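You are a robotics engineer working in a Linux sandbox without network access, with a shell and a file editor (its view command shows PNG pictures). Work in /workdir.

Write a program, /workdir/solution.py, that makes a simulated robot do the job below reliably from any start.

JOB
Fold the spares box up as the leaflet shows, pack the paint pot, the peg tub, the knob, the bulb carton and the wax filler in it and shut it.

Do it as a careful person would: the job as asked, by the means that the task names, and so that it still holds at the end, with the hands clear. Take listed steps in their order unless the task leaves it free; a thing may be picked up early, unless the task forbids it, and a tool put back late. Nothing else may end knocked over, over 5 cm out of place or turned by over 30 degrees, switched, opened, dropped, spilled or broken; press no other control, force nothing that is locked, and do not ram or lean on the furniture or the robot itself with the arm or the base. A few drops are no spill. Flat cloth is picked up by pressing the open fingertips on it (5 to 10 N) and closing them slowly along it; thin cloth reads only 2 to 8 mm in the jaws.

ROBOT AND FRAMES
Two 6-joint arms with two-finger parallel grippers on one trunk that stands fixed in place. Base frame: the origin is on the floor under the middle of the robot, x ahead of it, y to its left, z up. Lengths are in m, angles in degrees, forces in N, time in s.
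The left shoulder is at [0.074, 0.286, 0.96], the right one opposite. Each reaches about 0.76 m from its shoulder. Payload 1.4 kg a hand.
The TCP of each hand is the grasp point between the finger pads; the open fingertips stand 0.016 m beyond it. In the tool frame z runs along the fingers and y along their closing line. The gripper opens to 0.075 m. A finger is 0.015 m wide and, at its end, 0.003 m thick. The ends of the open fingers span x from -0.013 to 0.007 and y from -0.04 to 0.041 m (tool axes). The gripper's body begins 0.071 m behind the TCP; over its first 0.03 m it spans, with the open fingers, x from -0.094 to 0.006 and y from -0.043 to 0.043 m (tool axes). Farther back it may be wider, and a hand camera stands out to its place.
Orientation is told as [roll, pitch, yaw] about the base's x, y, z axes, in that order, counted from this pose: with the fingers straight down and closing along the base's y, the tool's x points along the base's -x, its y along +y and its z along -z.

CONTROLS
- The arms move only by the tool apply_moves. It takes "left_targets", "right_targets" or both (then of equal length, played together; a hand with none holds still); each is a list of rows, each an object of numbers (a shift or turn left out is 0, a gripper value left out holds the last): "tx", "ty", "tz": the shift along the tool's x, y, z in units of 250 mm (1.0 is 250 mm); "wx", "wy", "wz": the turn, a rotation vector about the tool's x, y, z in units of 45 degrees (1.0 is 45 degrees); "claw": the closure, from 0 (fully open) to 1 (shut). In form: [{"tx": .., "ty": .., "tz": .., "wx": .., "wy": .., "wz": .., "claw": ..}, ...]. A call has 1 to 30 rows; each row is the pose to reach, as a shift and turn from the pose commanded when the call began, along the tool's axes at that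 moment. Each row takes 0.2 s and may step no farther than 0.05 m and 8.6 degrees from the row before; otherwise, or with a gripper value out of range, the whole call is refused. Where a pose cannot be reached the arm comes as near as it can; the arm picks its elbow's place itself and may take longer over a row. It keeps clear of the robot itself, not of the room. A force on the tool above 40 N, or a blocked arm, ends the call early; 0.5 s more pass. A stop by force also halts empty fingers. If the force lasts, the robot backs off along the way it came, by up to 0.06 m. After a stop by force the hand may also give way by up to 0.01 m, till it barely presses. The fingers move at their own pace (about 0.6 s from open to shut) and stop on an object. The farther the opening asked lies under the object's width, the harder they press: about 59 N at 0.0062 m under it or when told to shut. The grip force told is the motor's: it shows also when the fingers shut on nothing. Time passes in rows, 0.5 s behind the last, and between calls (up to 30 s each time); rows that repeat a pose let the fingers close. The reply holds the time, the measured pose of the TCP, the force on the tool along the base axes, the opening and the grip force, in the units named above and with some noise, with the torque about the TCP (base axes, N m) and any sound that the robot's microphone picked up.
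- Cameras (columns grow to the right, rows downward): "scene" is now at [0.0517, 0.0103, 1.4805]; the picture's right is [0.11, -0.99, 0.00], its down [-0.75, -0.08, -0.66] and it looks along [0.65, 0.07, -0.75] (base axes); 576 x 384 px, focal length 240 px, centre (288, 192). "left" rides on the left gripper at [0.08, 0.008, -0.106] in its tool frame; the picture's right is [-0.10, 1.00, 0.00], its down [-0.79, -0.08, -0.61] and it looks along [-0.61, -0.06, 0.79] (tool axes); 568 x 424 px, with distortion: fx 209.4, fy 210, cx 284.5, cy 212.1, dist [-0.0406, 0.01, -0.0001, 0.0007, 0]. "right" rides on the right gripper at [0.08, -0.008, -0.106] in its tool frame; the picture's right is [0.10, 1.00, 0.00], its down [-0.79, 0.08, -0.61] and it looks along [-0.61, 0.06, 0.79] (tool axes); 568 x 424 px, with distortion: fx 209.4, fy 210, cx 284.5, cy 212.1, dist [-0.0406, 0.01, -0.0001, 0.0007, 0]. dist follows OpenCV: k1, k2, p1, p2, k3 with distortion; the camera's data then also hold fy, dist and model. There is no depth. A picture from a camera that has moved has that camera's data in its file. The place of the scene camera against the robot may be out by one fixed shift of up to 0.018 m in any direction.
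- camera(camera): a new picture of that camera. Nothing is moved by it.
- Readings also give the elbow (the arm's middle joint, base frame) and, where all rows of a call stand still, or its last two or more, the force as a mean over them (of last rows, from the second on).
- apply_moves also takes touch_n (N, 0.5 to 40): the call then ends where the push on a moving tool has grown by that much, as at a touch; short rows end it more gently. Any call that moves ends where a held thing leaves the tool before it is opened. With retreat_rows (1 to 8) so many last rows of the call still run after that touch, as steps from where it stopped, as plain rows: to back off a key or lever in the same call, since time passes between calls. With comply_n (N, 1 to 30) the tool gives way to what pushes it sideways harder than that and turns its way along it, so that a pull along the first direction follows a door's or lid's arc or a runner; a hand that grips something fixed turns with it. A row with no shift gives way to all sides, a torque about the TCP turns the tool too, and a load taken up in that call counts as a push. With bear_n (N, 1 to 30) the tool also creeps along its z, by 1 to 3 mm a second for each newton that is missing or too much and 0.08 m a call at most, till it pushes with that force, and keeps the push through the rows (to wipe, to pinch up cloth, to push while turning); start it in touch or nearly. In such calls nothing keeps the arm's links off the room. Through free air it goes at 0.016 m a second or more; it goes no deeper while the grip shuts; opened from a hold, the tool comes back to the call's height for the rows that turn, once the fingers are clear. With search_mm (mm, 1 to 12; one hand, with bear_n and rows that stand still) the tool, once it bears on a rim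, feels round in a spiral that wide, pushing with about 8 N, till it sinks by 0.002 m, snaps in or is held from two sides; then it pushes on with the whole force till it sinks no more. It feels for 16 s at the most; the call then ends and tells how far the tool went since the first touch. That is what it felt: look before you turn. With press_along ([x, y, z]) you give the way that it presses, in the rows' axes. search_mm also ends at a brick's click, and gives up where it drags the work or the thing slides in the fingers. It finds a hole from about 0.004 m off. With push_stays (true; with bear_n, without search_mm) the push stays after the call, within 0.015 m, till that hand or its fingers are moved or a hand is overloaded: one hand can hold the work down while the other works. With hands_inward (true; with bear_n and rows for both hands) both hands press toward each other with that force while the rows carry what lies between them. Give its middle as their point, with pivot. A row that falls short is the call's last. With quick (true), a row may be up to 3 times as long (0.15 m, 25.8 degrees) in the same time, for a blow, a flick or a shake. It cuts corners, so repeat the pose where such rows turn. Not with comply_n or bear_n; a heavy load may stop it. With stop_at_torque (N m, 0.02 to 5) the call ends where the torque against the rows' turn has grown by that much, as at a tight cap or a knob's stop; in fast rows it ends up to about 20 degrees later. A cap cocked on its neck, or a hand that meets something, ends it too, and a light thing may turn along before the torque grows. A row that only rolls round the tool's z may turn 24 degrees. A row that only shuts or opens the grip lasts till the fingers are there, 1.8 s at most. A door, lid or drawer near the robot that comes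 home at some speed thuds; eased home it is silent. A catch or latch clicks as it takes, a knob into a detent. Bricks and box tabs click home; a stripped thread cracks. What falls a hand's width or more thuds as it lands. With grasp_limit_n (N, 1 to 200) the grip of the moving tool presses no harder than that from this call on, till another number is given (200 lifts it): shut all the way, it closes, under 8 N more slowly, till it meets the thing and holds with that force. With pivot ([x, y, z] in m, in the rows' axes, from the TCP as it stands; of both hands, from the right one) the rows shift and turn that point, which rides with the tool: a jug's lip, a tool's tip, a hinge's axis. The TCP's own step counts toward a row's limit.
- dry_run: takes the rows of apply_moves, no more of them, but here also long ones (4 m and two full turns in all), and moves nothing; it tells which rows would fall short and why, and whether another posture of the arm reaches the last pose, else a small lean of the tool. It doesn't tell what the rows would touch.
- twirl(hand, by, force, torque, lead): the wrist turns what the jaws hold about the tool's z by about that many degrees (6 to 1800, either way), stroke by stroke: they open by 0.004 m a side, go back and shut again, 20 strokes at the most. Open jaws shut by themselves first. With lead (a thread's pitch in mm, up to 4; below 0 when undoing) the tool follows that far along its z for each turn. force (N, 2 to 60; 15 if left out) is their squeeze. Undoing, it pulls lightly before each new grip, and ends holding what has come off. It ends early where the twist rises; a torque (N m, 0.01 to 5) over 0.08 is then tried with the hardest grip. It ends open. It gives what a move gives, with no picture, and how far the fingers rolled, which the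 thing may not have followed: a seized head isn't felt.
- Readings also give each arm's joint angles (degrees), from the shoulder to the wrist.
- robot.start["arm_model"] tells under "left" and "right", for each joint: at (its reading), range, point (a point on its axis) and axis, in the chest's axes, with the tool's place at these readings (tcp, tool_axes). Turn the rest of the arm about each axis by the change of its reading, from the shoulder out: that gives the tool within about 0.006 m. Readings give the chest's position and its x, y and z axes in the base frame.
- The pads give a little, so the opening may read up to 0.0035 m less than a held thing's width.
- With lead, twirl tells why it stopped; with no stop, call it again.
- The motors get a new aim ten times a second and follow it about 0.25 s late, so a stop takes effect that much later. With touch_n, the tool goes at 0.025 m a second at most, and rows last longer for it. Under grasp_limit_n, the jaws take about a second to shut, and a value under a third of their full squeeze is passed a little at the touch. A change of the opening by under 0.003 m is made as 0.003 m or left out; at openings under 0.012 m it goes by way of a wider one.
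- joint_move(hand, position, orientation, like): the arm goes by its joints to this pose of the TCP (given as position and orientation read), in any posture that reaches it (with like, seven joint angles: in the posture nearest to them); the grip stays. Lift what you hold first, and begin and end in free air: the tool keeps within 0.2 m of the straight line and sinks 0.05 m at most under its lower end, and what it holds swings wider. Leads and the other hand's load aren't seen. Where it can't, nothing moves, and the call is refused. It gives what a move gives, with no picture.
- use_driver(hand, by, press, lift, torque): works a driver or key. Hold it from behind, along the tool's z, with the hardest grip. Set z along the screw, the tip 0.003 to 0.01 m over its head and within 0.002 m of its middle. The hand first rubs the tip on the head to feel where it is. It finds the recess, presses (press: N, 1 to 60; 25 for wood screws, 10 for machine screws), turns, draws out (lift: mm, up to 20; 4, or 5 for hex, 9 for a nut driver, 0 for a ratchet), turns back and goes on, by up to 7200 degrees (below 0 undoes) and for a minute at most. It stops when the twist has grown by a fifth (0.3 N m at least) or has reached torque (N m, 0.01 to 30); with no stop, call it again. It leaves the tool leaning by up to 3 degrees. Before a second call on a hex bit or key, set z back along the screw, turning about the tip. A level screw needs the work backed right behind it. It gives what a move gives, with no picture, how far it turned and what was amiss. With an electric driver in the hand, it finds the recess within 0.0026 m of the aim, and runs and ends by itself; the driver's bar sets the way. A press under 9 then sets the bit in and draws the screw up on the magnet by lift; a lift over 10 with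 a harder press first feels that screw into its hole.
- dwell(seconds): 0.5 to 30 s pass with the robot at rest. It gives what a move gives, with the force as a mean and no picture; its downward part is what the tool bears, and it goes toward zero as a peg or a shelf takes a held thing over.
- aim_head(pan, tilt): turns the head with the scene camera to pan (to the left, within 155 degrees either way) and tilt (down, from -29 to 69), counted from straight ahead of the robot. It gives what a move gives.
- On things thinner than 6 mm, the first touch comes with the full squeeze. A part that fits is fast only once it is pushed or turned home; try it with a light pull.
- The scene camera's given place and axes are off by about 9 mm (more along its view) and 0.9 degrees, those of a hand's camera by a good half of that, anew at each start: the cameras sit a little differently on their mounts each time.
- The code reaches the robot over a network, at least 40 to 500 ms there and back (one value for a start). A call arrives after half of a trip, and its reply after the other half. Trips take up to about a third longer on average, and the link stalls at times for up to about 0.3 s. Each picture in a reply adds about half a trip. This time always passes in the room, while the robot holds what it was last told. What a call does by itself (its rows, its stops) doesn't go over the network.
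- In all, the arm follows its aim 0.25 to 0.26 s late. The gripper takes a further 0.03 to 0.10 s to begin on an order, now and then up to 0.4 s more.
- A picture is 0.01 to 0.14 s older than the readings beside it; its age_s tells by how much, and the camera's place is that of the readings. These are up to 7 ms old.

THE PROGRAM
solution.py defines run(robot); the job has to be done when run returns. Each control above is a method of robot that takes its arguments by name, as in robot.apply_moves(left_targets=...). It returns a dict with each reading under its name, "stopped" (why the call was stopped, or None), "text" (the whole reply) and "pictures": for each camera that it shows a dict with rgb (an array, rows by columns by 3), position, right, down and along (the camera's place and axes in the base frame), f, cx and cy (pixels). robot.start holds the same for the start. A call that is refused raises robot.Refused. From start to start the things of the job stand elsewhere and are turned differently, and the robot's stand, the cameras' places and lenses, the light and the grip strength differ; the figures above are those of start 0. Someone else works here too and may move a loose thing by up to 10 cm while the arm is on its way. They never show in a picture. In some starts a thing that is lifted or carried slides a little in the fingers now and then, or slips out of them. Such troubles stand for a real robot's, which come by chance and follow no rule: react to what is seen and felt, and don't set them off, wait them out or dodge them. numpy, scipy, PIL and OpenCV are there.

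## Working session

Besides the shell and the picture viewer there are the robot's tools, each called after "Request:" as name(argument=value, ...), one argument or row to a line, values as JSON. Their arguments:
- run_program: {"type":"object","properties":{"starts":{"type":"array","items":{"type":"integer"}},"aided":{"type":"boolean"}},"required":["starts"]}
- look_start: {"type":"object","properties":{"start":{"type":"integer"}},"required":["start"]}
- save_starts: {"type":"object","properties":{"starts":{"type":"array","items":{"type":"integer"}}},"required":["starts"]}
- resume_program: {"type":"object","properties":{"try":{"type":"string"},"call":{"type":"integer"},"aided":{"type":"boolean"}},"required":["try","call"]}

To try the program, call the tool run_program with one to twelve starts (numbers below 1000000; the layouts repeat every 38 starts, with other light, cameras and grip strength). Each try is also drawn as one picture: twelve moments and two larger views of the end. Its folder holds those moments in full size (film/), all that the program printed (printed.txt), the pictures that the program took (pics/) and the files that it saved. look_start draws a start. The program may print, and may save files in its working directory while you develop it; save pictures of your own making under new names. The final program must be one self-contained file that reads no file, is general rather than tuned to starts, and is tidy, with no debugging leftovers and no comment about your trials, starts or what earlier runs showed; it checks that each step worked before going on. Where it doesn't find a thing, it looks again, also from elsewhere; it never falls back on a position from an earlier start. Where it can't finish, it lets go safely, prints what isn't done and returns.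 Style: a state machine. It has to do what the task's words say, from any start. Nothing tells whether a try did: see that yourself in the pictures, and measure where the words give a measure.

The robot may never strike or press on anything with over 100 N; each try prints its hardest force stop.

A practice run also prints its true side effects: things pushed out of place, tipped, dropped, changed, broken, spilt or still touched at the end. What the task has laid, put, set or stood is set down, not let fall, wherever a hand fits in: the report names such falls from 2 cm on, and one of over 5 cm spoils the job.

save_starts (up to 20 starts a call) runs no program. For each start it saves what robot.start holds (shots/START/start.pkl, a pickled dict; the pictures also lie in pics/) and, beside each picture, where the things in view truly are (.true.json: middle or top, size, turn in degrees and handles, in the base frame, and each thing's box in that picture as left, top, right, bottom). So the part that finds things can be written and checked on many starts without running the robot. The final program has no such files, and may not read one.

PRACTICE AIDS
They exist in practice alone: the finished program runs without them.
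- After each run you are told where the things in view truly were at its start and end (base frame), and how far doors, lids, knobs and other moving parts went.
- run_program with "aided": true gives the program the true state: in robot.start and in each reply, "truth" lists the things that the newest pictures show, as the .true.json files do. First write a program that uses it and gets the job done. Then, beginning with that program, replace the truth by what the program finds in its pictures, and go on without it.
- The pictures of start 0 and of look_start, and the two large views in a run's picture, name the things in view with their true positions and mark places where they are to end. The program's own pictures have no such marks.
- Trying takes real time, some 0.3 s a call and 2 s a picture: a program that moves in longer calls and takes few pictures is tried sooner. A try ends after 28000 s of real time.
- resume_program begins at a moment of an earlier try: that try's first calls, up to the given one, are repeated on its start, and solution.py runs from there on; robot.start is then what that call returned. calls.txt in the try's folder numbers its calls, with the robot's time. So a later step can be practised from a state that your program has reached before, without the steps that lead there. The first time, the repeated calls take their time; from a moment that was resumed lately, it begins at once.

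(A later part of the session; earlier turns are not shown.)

View /workdir/tmp/m0.png

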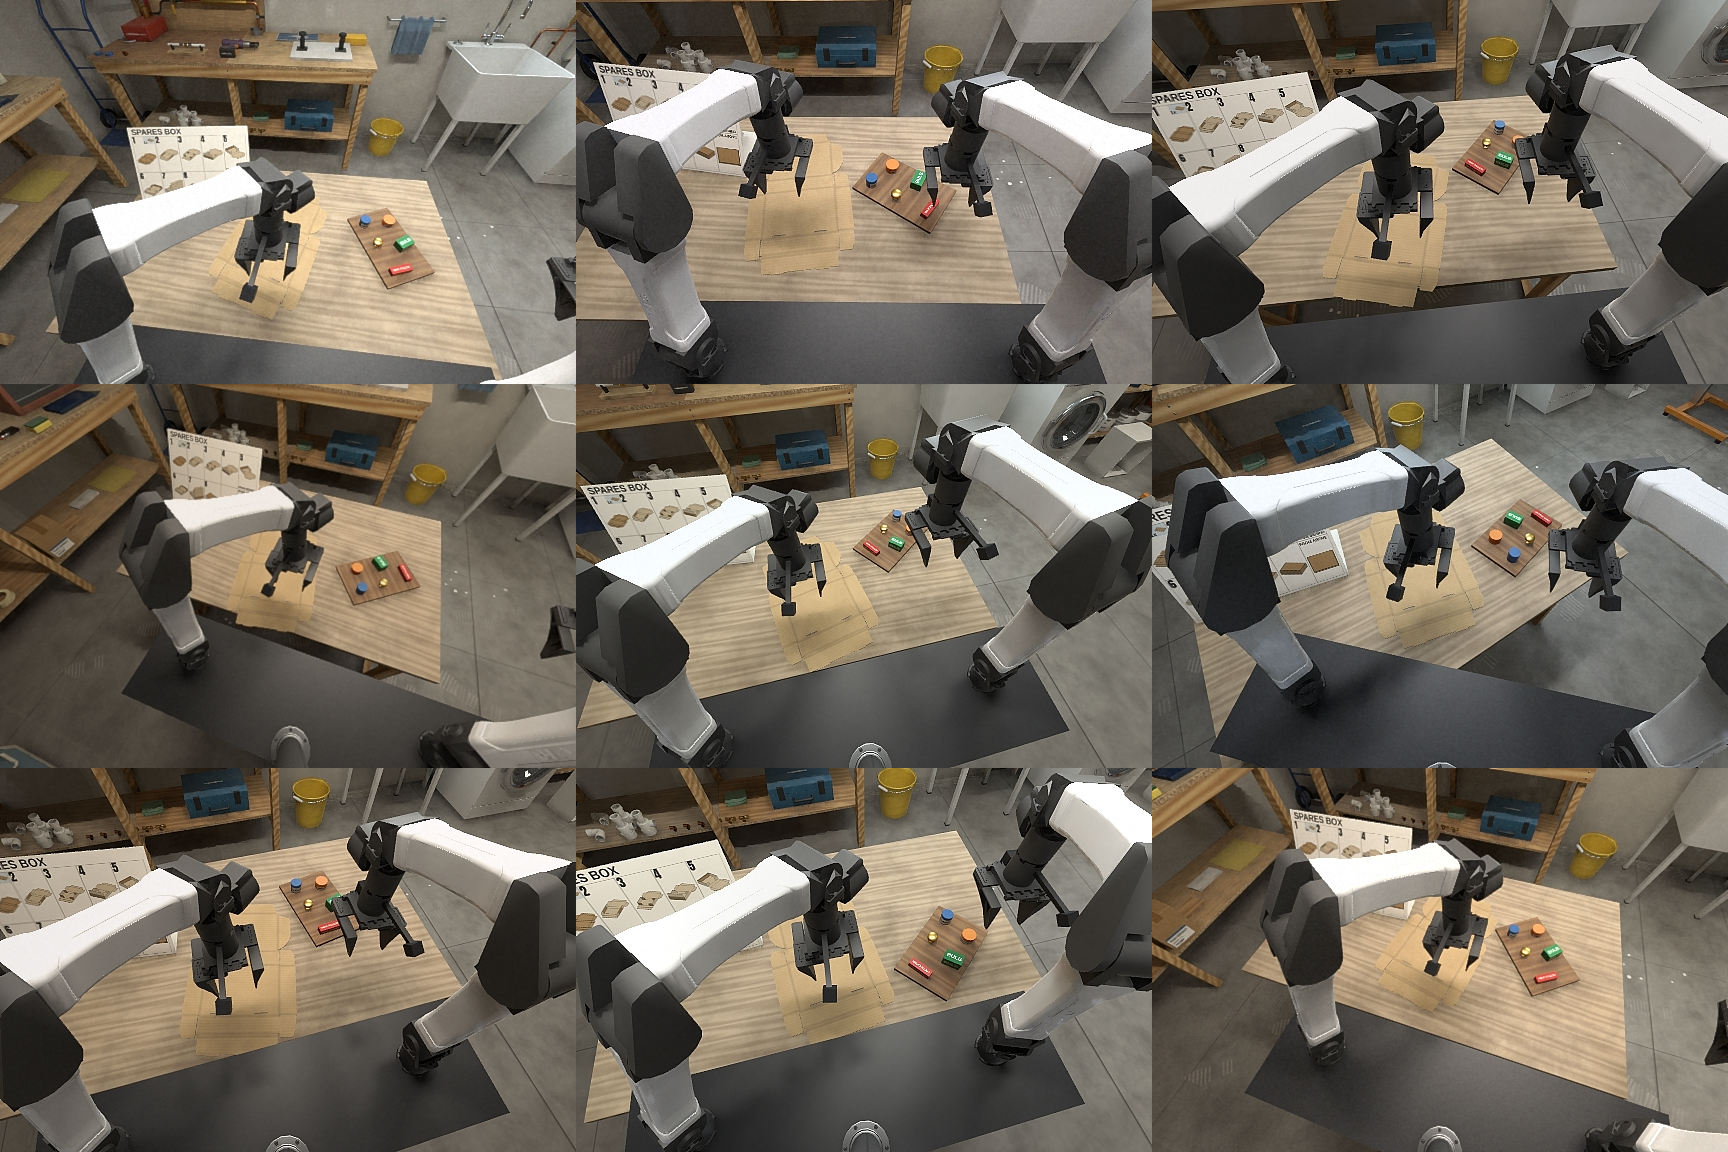

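View /workdir/tmp/m1.png

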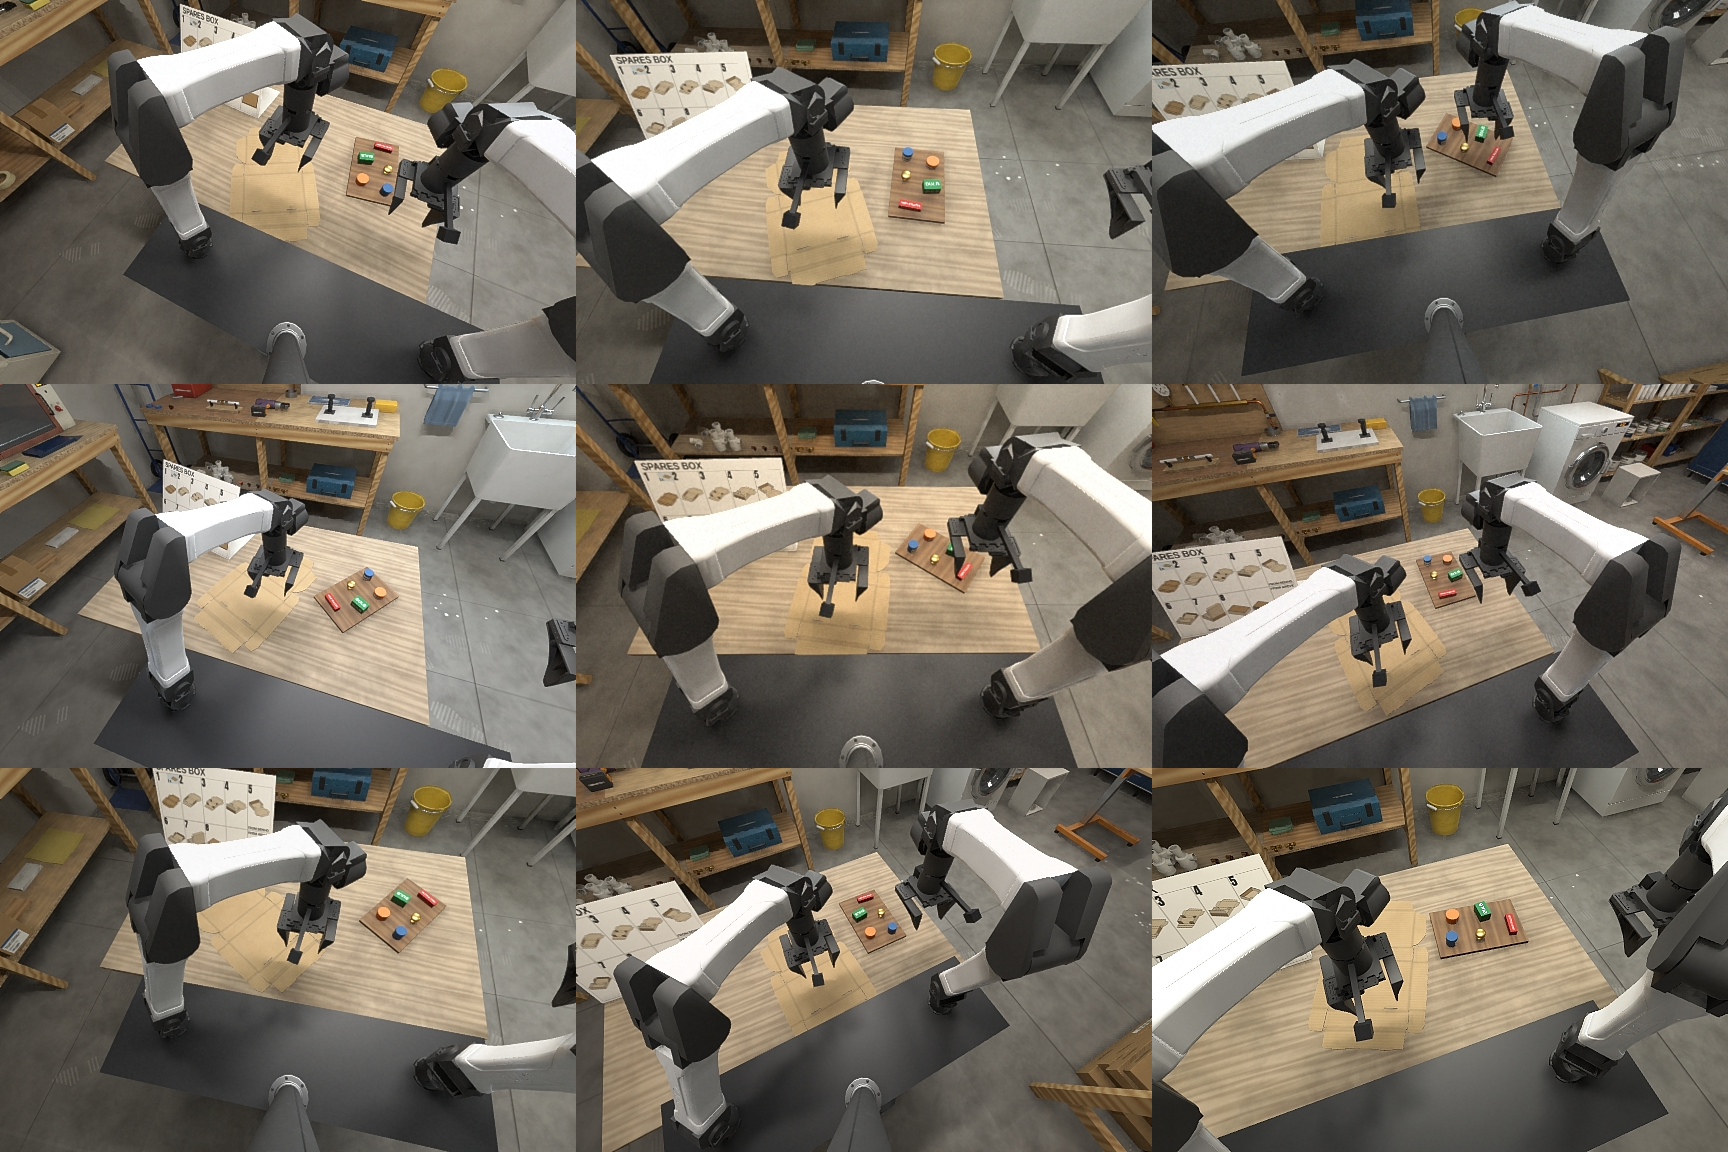

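```bash
cd /workdir; python3 - <<'E'
import json,glob, numpy as np
from collections import defaultdict
acc=defaultdict(list)
for i in range(38):
    d={}
    for c in ['scene','left','right']:
        for t in json.load(open(f'/workdir/shots/{i}/pics/000_{c}.true.json'))['things']:
            d[t['name']]=t
    b=d['spares box']
    y=np.radians(b['yaw']+90)
    R=np.array([[np.cos(y),-np.sin(y),0],[np.sin(y),np.cos(y),0],[0,0,1]])
    c=np.array(b['centre'])
    for n,t in d.items():
        if 'pivot' in t:
            acc[n].append(np.r_[(np.array(t['centre'])-c)@R,(np.array(t['pivot'])-c)@R,np.array(t['axis'])@R,t['shut_open'],t['now'],(np.array(t['handles'][0])-c)@R if 'handles' in t else [0,0,0]])
    if 'spares board' in d and i<8: print(d['spares board'])
np.set_printoptions(precision=4,suppress=True,linewidth=200)
for n,v in acc.items():
    v=np.array(v); print(n,len(v)); print('   ',v.mean(0))
E
```

```text
{'name': 'spares board', 'centre': [0.514, -0.111, 0.746], 'size': [0.17, 0.27, 0.012], 'yaw': -34.0, 'tilt': 0, 'foot_top_z': [0.74, 0.752], 'box': [236, 137, 397, 269]}
{'name': 'spares board', 'centre': [0.361, -0.337, 0.746], 'size': [0.17, 0.27, 0.012], 'yaw': -139.0, 'tilt': 0, 'foot_top_z': [0.74, 0.752], 'box': [220, 53, 408, 231]}
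spares box right front ear 37
    [-0.1024 -0.1301  0.     -0.0731 -0.1308  0.     -0.0003  1.0007  0.     90.      0.      0.     -0.1252 -0.1258  0.    ]
spares box wall top 36
    [-0.1271  0.      0.     -0.1236 -0.      0.     -0.0005  1.0008  0.     90.      0.      0.      0.      0.      0.    ]
spares box inner wall 35
    [-0.1535 -0.0001  0.     -0.1304 -0.      0.     -0.0004  1.001   0.     90.      0.      0.     -0.1687 -0.0001  0.    ]
spares box front wall 38
    [-0.1003 -0.      0.     -0.0766 -0.      0.     -0.0003  1.0007  0.     90.      0.      0.      0.      0.      0.    ]
spares box right side 38
    [ 0.0002 -0.1301  0.      0.     -0.1065  0.     -1.0007 -0.0003  0.     90.      0.      0.      0.      0.      0.    ]
spares box left front ear 31
    [-0.1025  0.13    0.     -0.0733  0.1307  0.     -0.0003  1.001   0.     90.      0.      0.     -0.1252  0.1204  0.    ]
spares box right back ear 27
    [ 0.0997 -0.1298  0.      0.073  -0.1307  0.     -0.001  -1.0007  0.     90.      0.      0.      0.1196 -0.1256  0.    ]
spares box back wall 38
    [ 0.1003  0.0001  0.      0.0766  0.      0.      0.0003 -1.0007  0.     90.      0.      0.      0.      0.      0.    ]
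spares box left side 33
    [-0.0001  0.1302  0.     -0.0001  0.1065  0.      1.0004 -0.0001  0.     90.      0.      0.      0.      0.      0.    ]
spares box left back ear 10
    [ 0.0994  0.1301  0.      0.073   0.131   0.      0.0032 -0.9999  0.     90.      0.      0.      0.1193  0.1206  0.    ]
spares box right lid wing 4
    [ 0.1983 -0.1202  0.      0.1957 -0.1019  0.     -0.9981 -0.0005  0.     90.      0.      0.      0.2092 -0.1331  0.    ]
spares box lid 4
    [ 0.1954 -0.0002  0.      0.1237 -0.0003  0.      0.0005 -0.9981  0.     90.      0.      0.      0.      0.      0.    ]
spares box left lid wing 1
    [ 0.1989  0.1194  0.      0.196   0.1017  0.      0.9976 -0.0005  0.     90.      0.      0.      0.2098  0.1326  0.    ]
```

```bash
cd /workdir; mkdir -p dev; cat > dev/lib0.py <<'E'
import numpy as np, cv2, time, pickle
from scipy.spatial.transform import Rotation as Rot
R0 = np.diag([-1.0, 1.0, -1.0])
np.set_printoptions(precision=4, suppress=True, linewidth=200)
def rpy(r, p, y):
    return Rot.from_euler('xyz', [r, p, y], degrees=True).as_matrix() @ R0
def to_rpy(R):
    return Rot.from_matrix(R @ R0).as_euler('xyz', degrees=True)
class Bot:
    def __init__(s, robot):
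        s.r = robot; s.last = robot.start
        s.cmd = {h: s.pose(h) for h in ('left', 'right')}
    def pose(s, h):
        return np.array(s.last[h + '_position']), rpy(*s.last[h + '_orientation'])
    def rows(s, h, p, R, n, claw=None):
        p0, Rc = s.cmd[h]
        d = Rc.T @ (np.array(p) - p0); w = Rot.from_matrix(Rc.T @ R).as_rotvec(degrees=True)
        out = []
        for i in range(1, n + 1):
            f = i / n
            row = dict(zip(('tx', 'ty', 'tz', 'wx', 'wy', 'wz'), map(float, np.r_[d * f / .25, w * f / 45])))
            if claw is not None: row['claw'] = claw
            out.append(row)
        return out
    def go(s, h, p, R, claw=None, step=0.03, **kw):
        p0, Rc = s.cmd[h]
        n = int(max(1, np.ceil(np.linalg.norm(np.array(p) - p0) / step), np.ceil(np.degrees(Rot.from_matrix(Rc.T @ R).magnitude()) / 8)))
        s.last = s.r.apply_moves(**{h + '_targets': s.rows(h, p, R, n, claw)}, **kw)
        s.cmd[h] = (np.array(p, float), R)
        print(h, 'cmd', np.array(p), to_rpy(R), 'at', s.last[h + '_position'], s.last[h + '_orientation'], 'F', s.last[h + '_contact_force'], s.last['stopped'])
        return s.last
E
cat dev/lib0.py - > solution.py <<'E'
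def run(robot):
    b = Bot(robot)
    r = b.go('left', [0.25, 0.5, 1.0], rpy(0, 0, 0))
    print(r['text']); print(r.keys(), r['pictures'].keys())
    r = robot.camera(camera='scene'); print(r['text']); print(r.keys())
    r = robot.aim_head(pan=25, tilt=40); print(r['text'], r['pictures'].keys())
    robot.camera(camera='scene')
    for p, o in [([0.45, 0.4, 1.0], (0, -35, 10)), ([0.55, 0.4, 1.0], (0, -35, 10)), ([0.6, 0.4, 0.98], (0, -35, 10))]:
        b.go('left', p, rpy(*o))
        robot.camera(camera='left')
E
python3 - <<'E'
import json,numpy as np
c=json.load(open('/workdir/shots/0/pics/000_scene.json'))
def ray(u,v): return np.array(c['along'])+np.array(c['right'])*(u-288)/c['f']+np.array(c['down'])*(v-192)/c['f']
for u,v,z in [(127,127,1.0),(248,127,1.0),(140,215,.74),(250,200,.74)]:
    d=ray(u,v); p=np.array(c['position']); print(p+d*(z-p[2])/d[2])
E
```

```text
[0.7085517  0.64225737 1.        ]
[0.75285483 0.22427795 1.        ]
[0.52174305 0.62167246 0.74      ]
[0.63733939 0.22414967 0.74      ]
```

Request:
run_program(
  starts=[0],
  aided=true,
)

```text
start 0: the program ran to its end; ended at 12 s after 10 calls; force stops 0; side effects: none; picture: runs/003_start0/film.png
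truly, at the start (base frame, m): spares box middle [0.429, 0.099, 0.741], turned -107.0 degrees; paint pot middle [0.576, -0.233, 0.77], turned -67.0 degrees; spares box inside top [0.431, 0.098, 0.743], turned -107.0 degrees; peg tub middle [0.589, -0.319, 0.765], turned -67.0 degrees; knob middle [0.496, -0.268, 0.766], turned -67.0 degrees; bulb carton middle [0.501, -0.355, 0.768], turned -59.0 degrees; wax filler middle [0.409, -0.327, 0.762], turned -72.0 degrees; spares box right front ear middle [0.294, 0.004, 0.741], turned to -0.0 degrees (shut 90.0, open 0.0); spares box wall top middle [0.308, 0.136, 0.741], turned to -0.0 degrees (shut 90.0, open 0.0); spares box inner wall middle [0.283, 0.144, 0.741], turned to 0.0 degrees (shut 90.0, open 0.0); spares box front wall middle [0.334, 0.128, 0.741], turned to -0.0 degrees (shut 90.0, open 0.0); spares box right side middle [0.392, -0.026, 0.741], turned to 0.0 degrees (shut 90.0, open 0.0); spares box left front ear middle [0.369, 0.253, 0.741], turned to -0.0 degrees (shut 90.0, open 0.0); spares box right back ear middle [0.487, -0.054, 0.741], turned to 0.0 degrees (shut 90.0, open 0.0); spares box back wall middle [0.525, 0.07, 0.741], turned to -0.0 degrees (shut 90.0, open 0.0); spares box left side middle [0.467, 0.223, 0.741], turned to 0.0 degrees (shut 90.0, open 0.0)
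truly, at the end (base frame, m): spares box middle [0.429, 0.099, 0.741], turned -107.0 degrees; paint pot middle [0.576, -0.233, 0.77], turned -67.0 degrees; spares box inside top [0.431, 0.098, 0.743], turned -107.0 degrees; peg tub middle [0.589, -0.319, 0.765], turned -67.0 degrees; knob middle [0.496, -0.268, 0.766], turned -67.0 degrees; bulb carton middle [0.501, -0.355, 0.768], turned -59.0 degrees; wax filler middle [0.409, -0.327, 0.762], turned -72.0 degrees; box leaflet middle [0.699, 0.41, 0.873], turned -83.0 degrees; spares box left back ear middle [0.563, 0.194, 0.741], turned to 0.0 degrees (shut 90.0, open 0.0); spares box left side middle [0.467, 0.223, 0.741], turned to 0.0 degrees (shut 90.0, open 0.0); spares box left lid wing middle [0.654, 0.156, 0.741], turned to 0.0 degrees (shut 90.0, open 0.0); spares box left front ear middle [0.369, 0.253, 0.741], turned to -0.0 degrees (shut 90.0, open 0.0); spares box back wall middle [0.525, 0.07, 0.741], turned to -0.0 degrees (shut 90.0, open 0.0); spares box lid middle [0.616, 0.042, 0.741], turned to 0.0 degrees (shut 90.0, open 0.0); spares board middle [0.508, -0.308, 0.746], turned -67.0 degrees; spares box front wall middle [0.334, 0.128, 0.741], turned to -0.0 degrees (shut 90.0, open 0.0)
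truly, parts that move: spares box right front ear turns from 90 (shut) to 0 (open) degrees: -0 at the start, -0 to -0 on the way, -0 at the end; spares box wall top turns from 90 (shut) to 0 (open) degrees: -0 at the start, -0 to -0 on the way, -0 at the end; spares box inner wall turns from 90 (shut) to 0 (open) degrees: 0 at the start, 0 to 0 on the way, 0 at the end; spares box front wall turns from 90 (shut) to 0 (open) degrees: -0 at the start, -0 to -0 on the way, -0 at the end; spares box right side turns from 90 (shut) to 0 (open) degrees: 0 at the start, 0 to 0 on the way, 0 at the end; spares box left front ear turns from 90 (shut) to 0 (open) degrees: -0 at the start, -0 to -0 on the way, -0 at the end; spares box right back ear turns from 90 (shut) to 0 (open) degrees: 0 at the start, 0 to 0 on the way, 0 at the end; spares box back wall turns from 90 (shut) to 0 (open) degrees: -0 at the start, -0 to -0 on the way, -0 at the end
 ] [0. 0. 0.] at [0.249, 0.502, 0.999] [1.0, 0.5, -0.3] F [1.6, -0.1, -0.4] None
t: 3.6
left_position: [0.249, 0.502, 0.999]
left_orientation: [1.0, 0.5, -0.3]
left_contact_force: [1.6, -0.1, -0.4]
left_ft_torque: [0.02, -0.01, 0.02]
left_finger_gap: 0.0751
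left_grip_force: 0.1
left_joint angles: [-40.3, 7.8, 0.0, 92.0, 80.0, 91.1, -40.6]
left_elbow: [0.1022, 0.336, 1.222]
right_position: [0.2502, -0.5972, 0.9537]
right_orientation: [-0.6, -0.3, -0.1]
right_contact_force: [0.5, 0.3, -0.2]
right_ft_torque: [-0.01, 0.01, -0.03]
right_finger_gap: 0.0751
right_grip_force: 0.1
right_joint angles: [-51.7, 23.0, 0.0, 82.7, 73.6, 90.2, -51.6]
right_elbow: [0.136, -0.3969, 1.203]
left joints allow a turn about the tool's z of: [80.0, -170.0]
chest position: [0.0, 0.0001, 0.96]
chest axes: [[1.0, 0.0, 0.0], [0.0, 1.0, 0.0], [0.0, 0.0, 1.0]]
head pan, tilt: [6.1, 48.8]
dict_keys(['stopped', 'text', 't', 'left_position', 'left_orientation', 'left_contact_force', 'left_ft_torque', 'left_finger_gap', 'left_grip_force', 'left_joint angles', 'left_elbow', 'right_position', 'right_orientation', 'right_contact_force', 'right_ft_torque', 'right_finger_gap', 'right_grip_force', 'right_joint angles', 'right_elbow', "left joints allow a turn about the tool's z of", 'chest position', 'chest axes', 'head pan, tilt', 'truth', 'pictures']) dict_keys([])
taken
dict_keys(['stopped', 'text', 'taken', 'truth', 'pictures'])
t: 5.4
left_position: [0.249, 0.5016, 0.9989]
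left_orientation: [0.9, 0.6, -0.3]
left_contact_force: [-0.4, 0.9, 0.4]
left_ft_torque: [0.04, 0.03, 0.0]
left_finger_gap: 0.0751
left_grip_force: 0.0
left_joint angles: [-40.3, 7.8, 0.0, 92.0, 80.0, 91.0, -40.6]
left_elbow: [0.1028, 0.336, 1.2221]
right_position: [0.25, -0.5973, 0.9537]
right_orientation: [-0.6, -0.3, -0.1]
right_contact_force: [1.3, -0.2, 0.4]
right_ft_torque: [0.01, 0.0, 0.01]
right_finger_gap: 0.0751
right_grip_force: 0.2
right_joint angles: [-51.7, 23.0, 0.0, 82.7, 73.6, 90.2, -51.6]
right_elbow: [0.136, -0.3969, 1.203]
chest position: [0.0, 0.0001, 0.96]
chest axes: [[1.0, 0.0, 0.0], [0.0, 1.0, 0.0], [0.0, 0.0, 1.0]]
head pan, tilt: [25.1, 40.1] dict_keys([])
left cmd [0.45 0.4  1.  ] [ -0. -35.  10.] at [0.4488, 0.3994, 1.0025] [-0.1, -35.3, 9.8] F [-0.8, 0.6, 0.4] None
left cmd [0.55 0.4  1.  ] [ -0. -35.  10.] at [0.5492, 0.3994, 1.0016] [-0.1, -35.3, 9.7] F [-5.2, -1.2, -2.7] None
left cmd [0.6  0.4  0.98] [ -0. -35.  10.] at [0.6003, 0.3996, 0.9831] [-0.1, -35.4, 9.7] F [-7.9, -0.5, -2.3] None
```

```bash
cd /workdir; ls -R runs/003_start0; cat runs/003_start0/calls.txt
```

```text
runs/003_start0:
calls.txt
film
film.png
pics
printed.txt
solution.py

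runs/003_start0/film:
00_0s.png
01_0s.png
02_4s.png
03_4s.png
04_4s.png
05_6s.png
06_6s.png
07_11s.png
08_11s.png
09_11s.png
10_12s.png
11_12s.png

runs/003_start0/pics:
000_left.json
000_left.png
000_right.json
000_right.png
000_scene.json
000_scene.png
002_scene.json
002_scene.png
004_scene.json
004_scene.png
006_left.json
006_left.png
008_left.json
008_left.png
011_left.json
011_left.png
1 3.6 s apply_moves
2 3.8 s camera
3 5.4 s aim_head
4 5.6 s camera
5 8.0 s apply_moves
6 8.2 s camera
7 9.9 s apply_moves
8 10.1 s camera
9 11.4 s apply_moves
10 11.6 s camera
```

View /workdir/runs/003_start0/film.png

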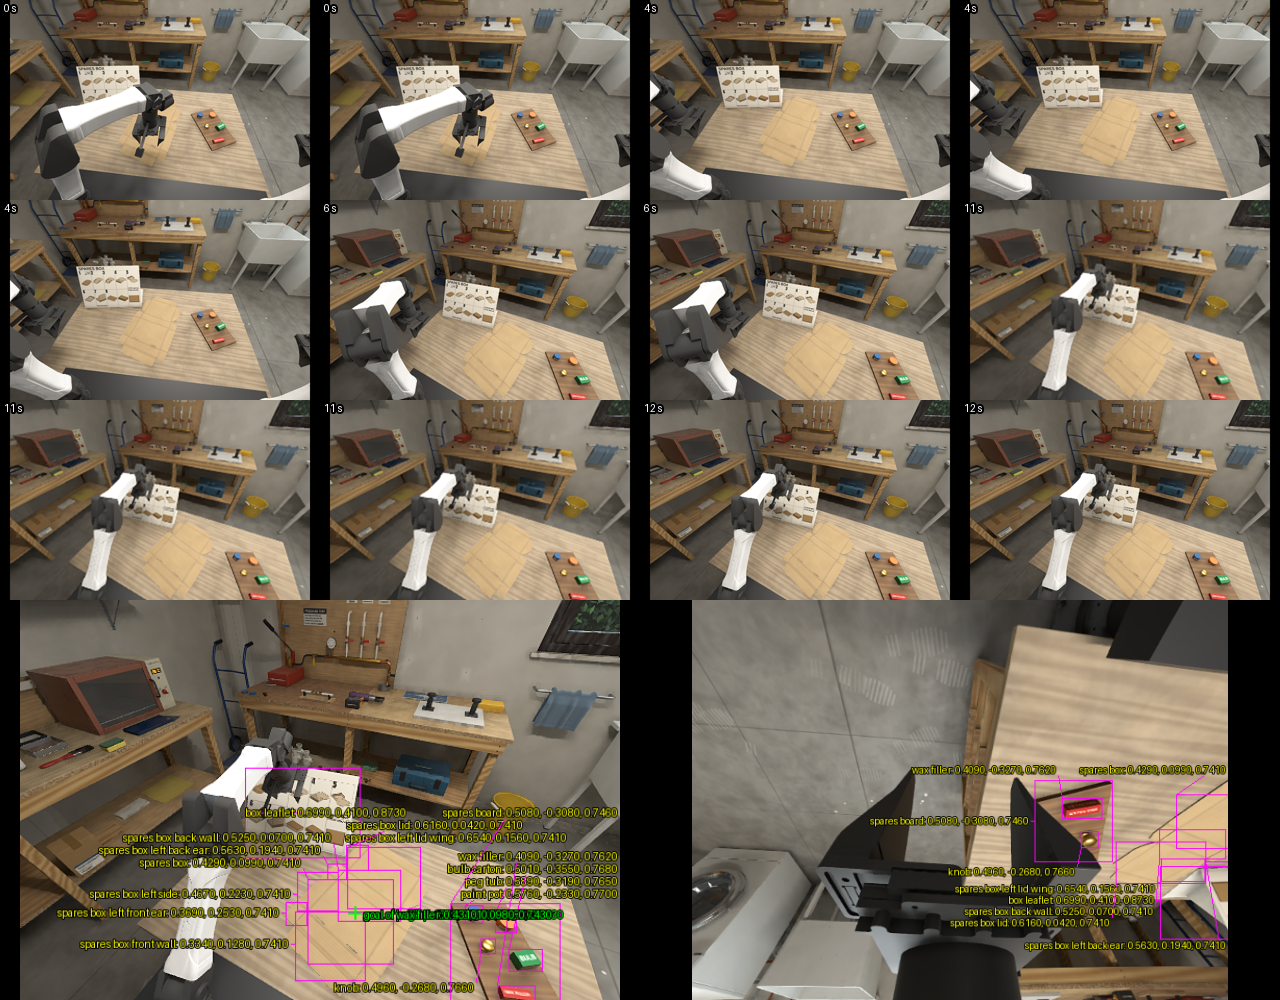

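```bash
cd /workdir; python3 -c "
import cv2, numpy as np
a=cv2.imread('runs/003_start0/pics/011_left.png')[::-1,::-1]
cv2.imwrite('tmp/a.png',cv2.resize(a,None,fx=3,fy=3,interpolation=cv2.INTER_CUBIC))
a=cv2.imread('runs/003_start0/pics/002_scene.png')
cv2.imwrite('tmp/b.png',cv2.resize(a[100:340,110:460],None,fx=4,fy=4,interpolation=cv2.INTER_CUBIC))
"
```

```text
(no output)
```

View /workdir/tmp/a.png

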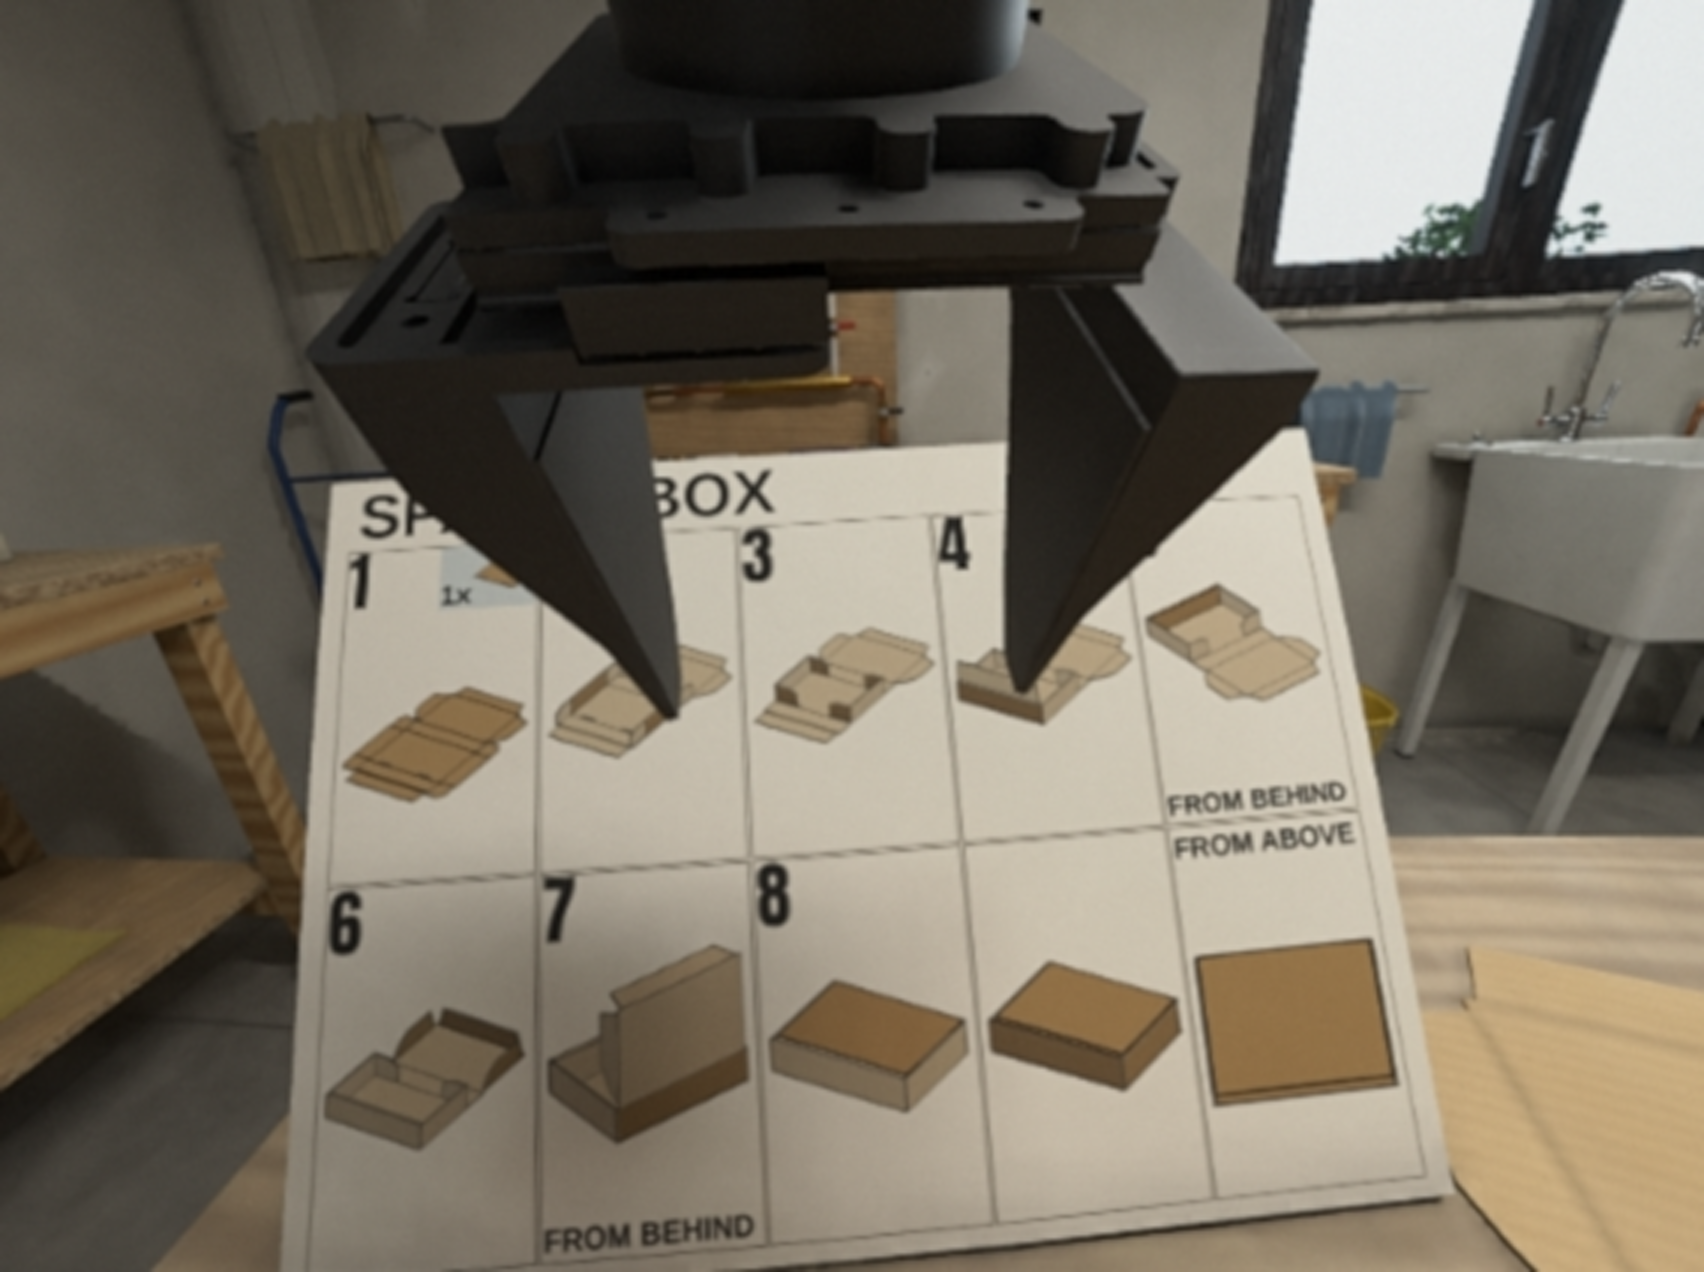

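View /workdir/tmp/b.png

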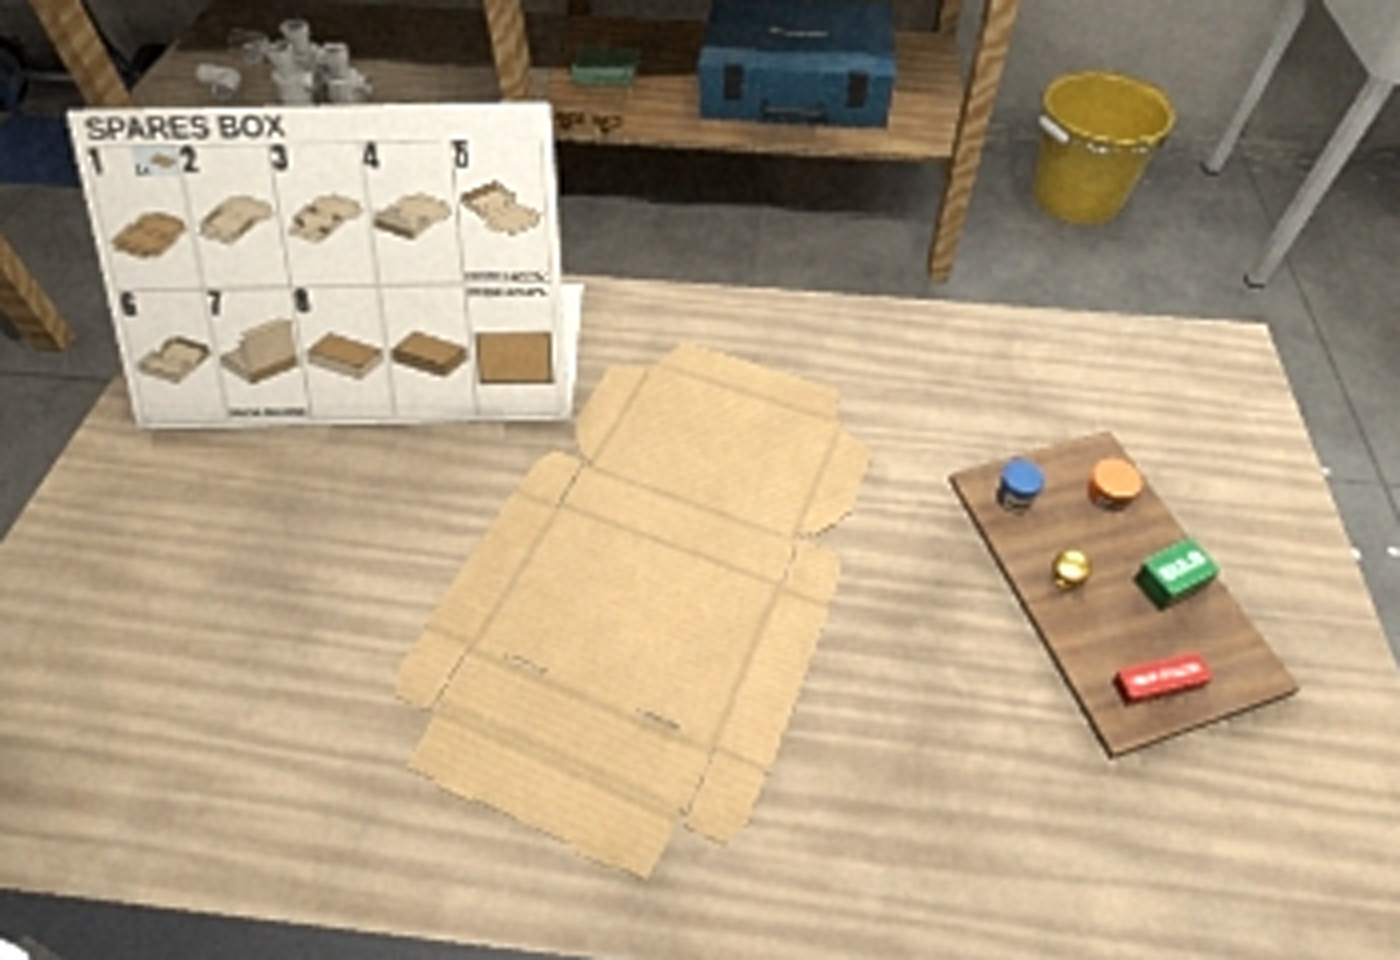

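```bash
cd /workdir; cat dev/lib0.py - > solution.py <<'E'
import json
def run(robot):
    b = Bot(robot)
    log=[]
    def cam(c):
        r=robot.camera(camera=c)
        for t in r['truth'] if isinstance(r['truth'],list) else r['truth']['things']:
            if t['name'] not in seen: seen.add(t['name']); print(t)
    seen=set()
    print(type(robot.start['truth']))
    r = b.go('left', [0.35, 0.4, 1.05], rpy(0, -20, 7), claw=0)
    for p, o in [([0.66, 0.50, 1.02], (0, -15, 7)), ([0.67, 0.41, 1.03], (0, -15, 7)), ([0.68, 0.32, 1.03], (0, -15, 7)), ([0.60, 0.32, 0.93], (0, -25, 7)), ([0.585, 0.48, 0.91], (0, -25, 7)),([0.45, 0.3, 0.98], (0, 0, 0))]:
        b.go('left', p, rpy(*o))
        cam('left')
    for p in [[0.36, 0.12, 0.86],[0.48,0.08,0.86],[0.62,0.04,0.86]]:
        b.go('left', p, rpy(0,20,-17))
        cam('left')
E
```

```text
(no output)
```

Request:
run_program(
  starts=[0],
  aided=true,
)

```text
start 0: the program ran to its end; ended at 22 s after 19 calls; force stops 0; side effects: none; picture: runs/004_start0/film.png
truly, at the start (base frame, m): spares box middle [0.429, 0.099, 0.741], turned -107.0 degrees; paint pot middle [0.576, -0.233, 0.77], turned -67.0 degrees; spares box inside top [0.431, 0.098, 0.743], turned -107.0 degrees; peg tub middle [0.589, -0.319, 0.765], turned -67.0 degrees; knob middle [0.496, -0.268, 0.766], turned -67.0 degrees; bulb carton middle [0.501, -0.355, 0.768], turned -59.0 degrees; wax filler middle [0.409, -0.327, 0.762], turned -72.0 degrees; spares box right front ear middle [0.294, 0.004, 0.741], turned to -0.0 degrees (shut 90.0, open 0.0); spares box wall top middle [0.308, 0.136, 0.741], turned to -0.0 degrees (shut 90.0, open 0.0); spares box inner wall middle [0.283, 0.144, 0.741],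 turned to 0.0 degrees (shut 90.0, open 0.0); spares box front wall middle [0.334, 0.128, 0.741], turned to -0.0 degrees (shut 90.0, open 0.0); spares box right side middle [0.392, -0.026, 0.741], turned to 0.0 degrees (shut 90.0, open 0.0); spares box left front ear middle [0.369, 0.253, 0.741], turned to -0.0 degrees (shut 90.0, open 0.0); spares box right back ear middle [0.487, -0.054, 0.741], turned to 0.0 degrees (shut 90.0, open 0.0); spares box back wall middle [0.525, 0.07, 0.741], turned to -0.0 degrees (shut 90.0, open 0.0); spares box left side middle [0.467, 0.223, 0.741], turned to 0.0 degrees (shut 90.0, open 0.0)
truly, at the end (base frame, m): spares box middle [0.429, 0.099, 0.741], turned -107.0 degrees; paint pot middle [0.576, -0.233, 0.77], turned -67.0 degrees; spares box inside top [0.431, 0.098, 0.743], turned -107.0 degrees; peg tub middle [0.589, -0.319, 0.765], turned -67.0 degrees; knob middle [0.496, -0.268, 0.766], turned -67.0 degrees; bulb carton middle [0.501, -0.355, 0.768], turned -59.0 degrees; wax filler middle [0.409, -0.327, 0.762], turned -72.0 degrees; spares box right side middle [0.392, -0.026, 0.741], turned to 0.0 degrees (shut 90.0, open 0.0); spares box right front ear middle [0.294, 0.004, 0.741], turned to -0.0 degrees (shut 90.0, open 0.0); spares box front wall middle [0.334, 0.128, 0.741], turned to -0.0 degrees (shut 90.0, open 0.0); spares box wall top middle [0.308, 0.136, 0.741], turned to -0.0 degrees (shut 90.0, open 0.0); spares box inner wall middle [0.283, 0.144, 0.741], turned to 0.0 degrees (shut 90.0, open 0.0); spares box right back ear middle [0.487, -0.054, 0.741], turned to 0.0 degrees (shut 90.0, open 0.0); spares box back wall middle [0.525, 0.07, 0.741], turned to -0.0 degrees (shut 90.0, open 0.0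); spares box left side middle [0.467, 0.223, 0.741], turned to 0.0 degrees (shut 90.0, open 0.0); spares box left front ear middle [0.369, 0.253, 0.741], turned to -0.0 degrees (shut 90.0, open 0.0)
truly, parts that move: spares box right front ear turns from 90 (shut) to 0 (open) degrees: -0 at the start, -0 to -0 on the way, -0 at the end; spares box wall top turns from 90 (shut) to 0 (open) degrees: -0 at the start, -0 to -0 on the way, -0 at the end; spares box inner wall turns from 90 (shut) to 0 (open) degrees: 0 at the start, 0 to 0 on the way, 0 at the end; spares box front wall turns from 90 (shut) to 0 (open) degrees: -0 at the start, -0 to -0 on the way, -0 at the end; spares box right side turns from 90 (shut) to 0 (open) degrees: 0 at the start, 0 to 0 on the way, 0 at the end; spares box left front ear turns from 90 (shut) to 0 (open) degrees: -0 at the start, -0 to -0 on the way, -0 at the end; spares box right back ear turns from 90 (shut) to 0 (open) degrees: 0 at the start, 0 to 0 on the way, 0 at the end; spares box back wall turns from 90 (shut) to 0 (open) degrees: -0 at the start, -0 to -0 on the way, -0 at the end
x front wall', 'centre': [0.334, 0.128, 0.741], 'moves': 'turns', 'axis': [0.29, 0.96, 0.0], 'pivot': [0.356, 0.121, 0.741], 'now': -0.0, 'shut_open': [90.0, 0.0]}
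{'name': 'spares box wall top', 'centre': [0.308, 0.136, 0.741], 'moves': 'turns', 'axis': [0.29, 0.96, 0.0], 'pivot': [0.311, 0.135, 0.741], 'now': -0.0, 'shut_open': [90.0, 0.0]}
{'name': 'spares box inner wall', 'centre': [0.283, 0.144, 0.741], 'handles': [[0.268, 0.148, 0.741]], 'moves': 'turns', 'axis': [0.29, 0.96, 0.0], 'pivot': [0.305, 0.137, 0.741], 'now': 0.0, 'shut_open': [90.0, 0.0]}
left cmd [0.68 0.32 1.03] [  0. -15.   7.] at [0.5198, 0.2872, 1.0447] [-0.7, -21.8, 7.1] F [-3.6, -0.2, -3.4] None
{'name': 'spares box lid', 'centre': [0.616, 0.042, 0.741], 'moves': 'turns', 'axis': [-0.29, -0.96, 0.0], 'pivot': [0.548, 0.063, 0.741], 'now': 0.0, 'shut_open': [90.0, 0.0]}
left cmd [0.6  0.32 0.93] [ -0. -25.   7.] at [0.4314, 0.2885, 0.9387] [-0.2, -28.1, 7.0] F [3.2, -0.7, 0.2] None
{'name': 'spares box inside', 'top': [0.431, 0.098, 0.743], 'size': [0.186, 0.116], 'yaw': -107.0}
left cmd [0.585 0.48  0.91 ] [ -0. -25.   7.] at [0.4156, 0.4494, 0.9191] [0.1, -28.4, 6.9] F [-0.8, -0.5, -0.2] None
left cmd [0.45 0.3  0.98] [0. 0. 0.] at [0.2798, 0.267, 0.9766] [0.2, -3.2, 0.0] F [0.9, -0.2, -2.2] None
{'name': 'spares box right front ear', 'centre': [0.294, 0.004, 0.741], 'handles': [[0.273, 0.015, 0.741]], 'moves': 'turns', 'axis': [0.29, 0.96, 0.0], 'pivot': [0.321, -0.005, 0.741], 'now': -0.0, 'shut_open': [90.0, 0.0]}
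{'name': 'spares box right side', 'centre': [0.392, -0.026, 0.741], 'moves': 'turns', 'axis': [-0.96, 0.29, 0.0], 'pivot': [0.398, -0.003, 0.741], 'now': 0.0, 'shut_open': [90.0, 0.0]}
left cmd [0.36 0.12 0.86] [  0.  20. -17.] at [0.1968, 0.0889, 0.8528] [1.7, 16.7, -16.4] F [-1.6, 2.3, -0.6] None
{'name': 'spares box right back ear', 'centre': [0.487, -0.054, 0.741], 'handles': [[0.507, -0.056, 0.741]], 'moves': 'turns', 'axis': [-0.29, -0.96, 0.0], 'pivot': [0.461, -0.047, 0.741], 'now': 0.0, 'shut_open': [90.0, 0.0]}
left cmd [0.48 0.08 0.86] [  0.  20. -17.] at [0.314, 0.0469, 0.8596] [1.2, 16.7, -16.5] F [-4.1, 4.3, -0.7] None
left cmd [0.62 0.04 0.86] [  0.  20. -17.] at [0.3585, 0.0319, 0.8561] [0.2, 14.6, -16.7] F [-6.0, 4.1, -1.7] None
{'name': 'spares box right lid wing', 'centre': [0.584, -0.074, 0.741], 'handles': [[0.591, -0.089, 0.741]], 'moves': 'turns', 'axis': [-0.96, 0.29, 0.0], 'pivot': [0.587, -0.056, 0.741], 'now': 0.0, 'shut_open': [90.0, 0.0]}
```

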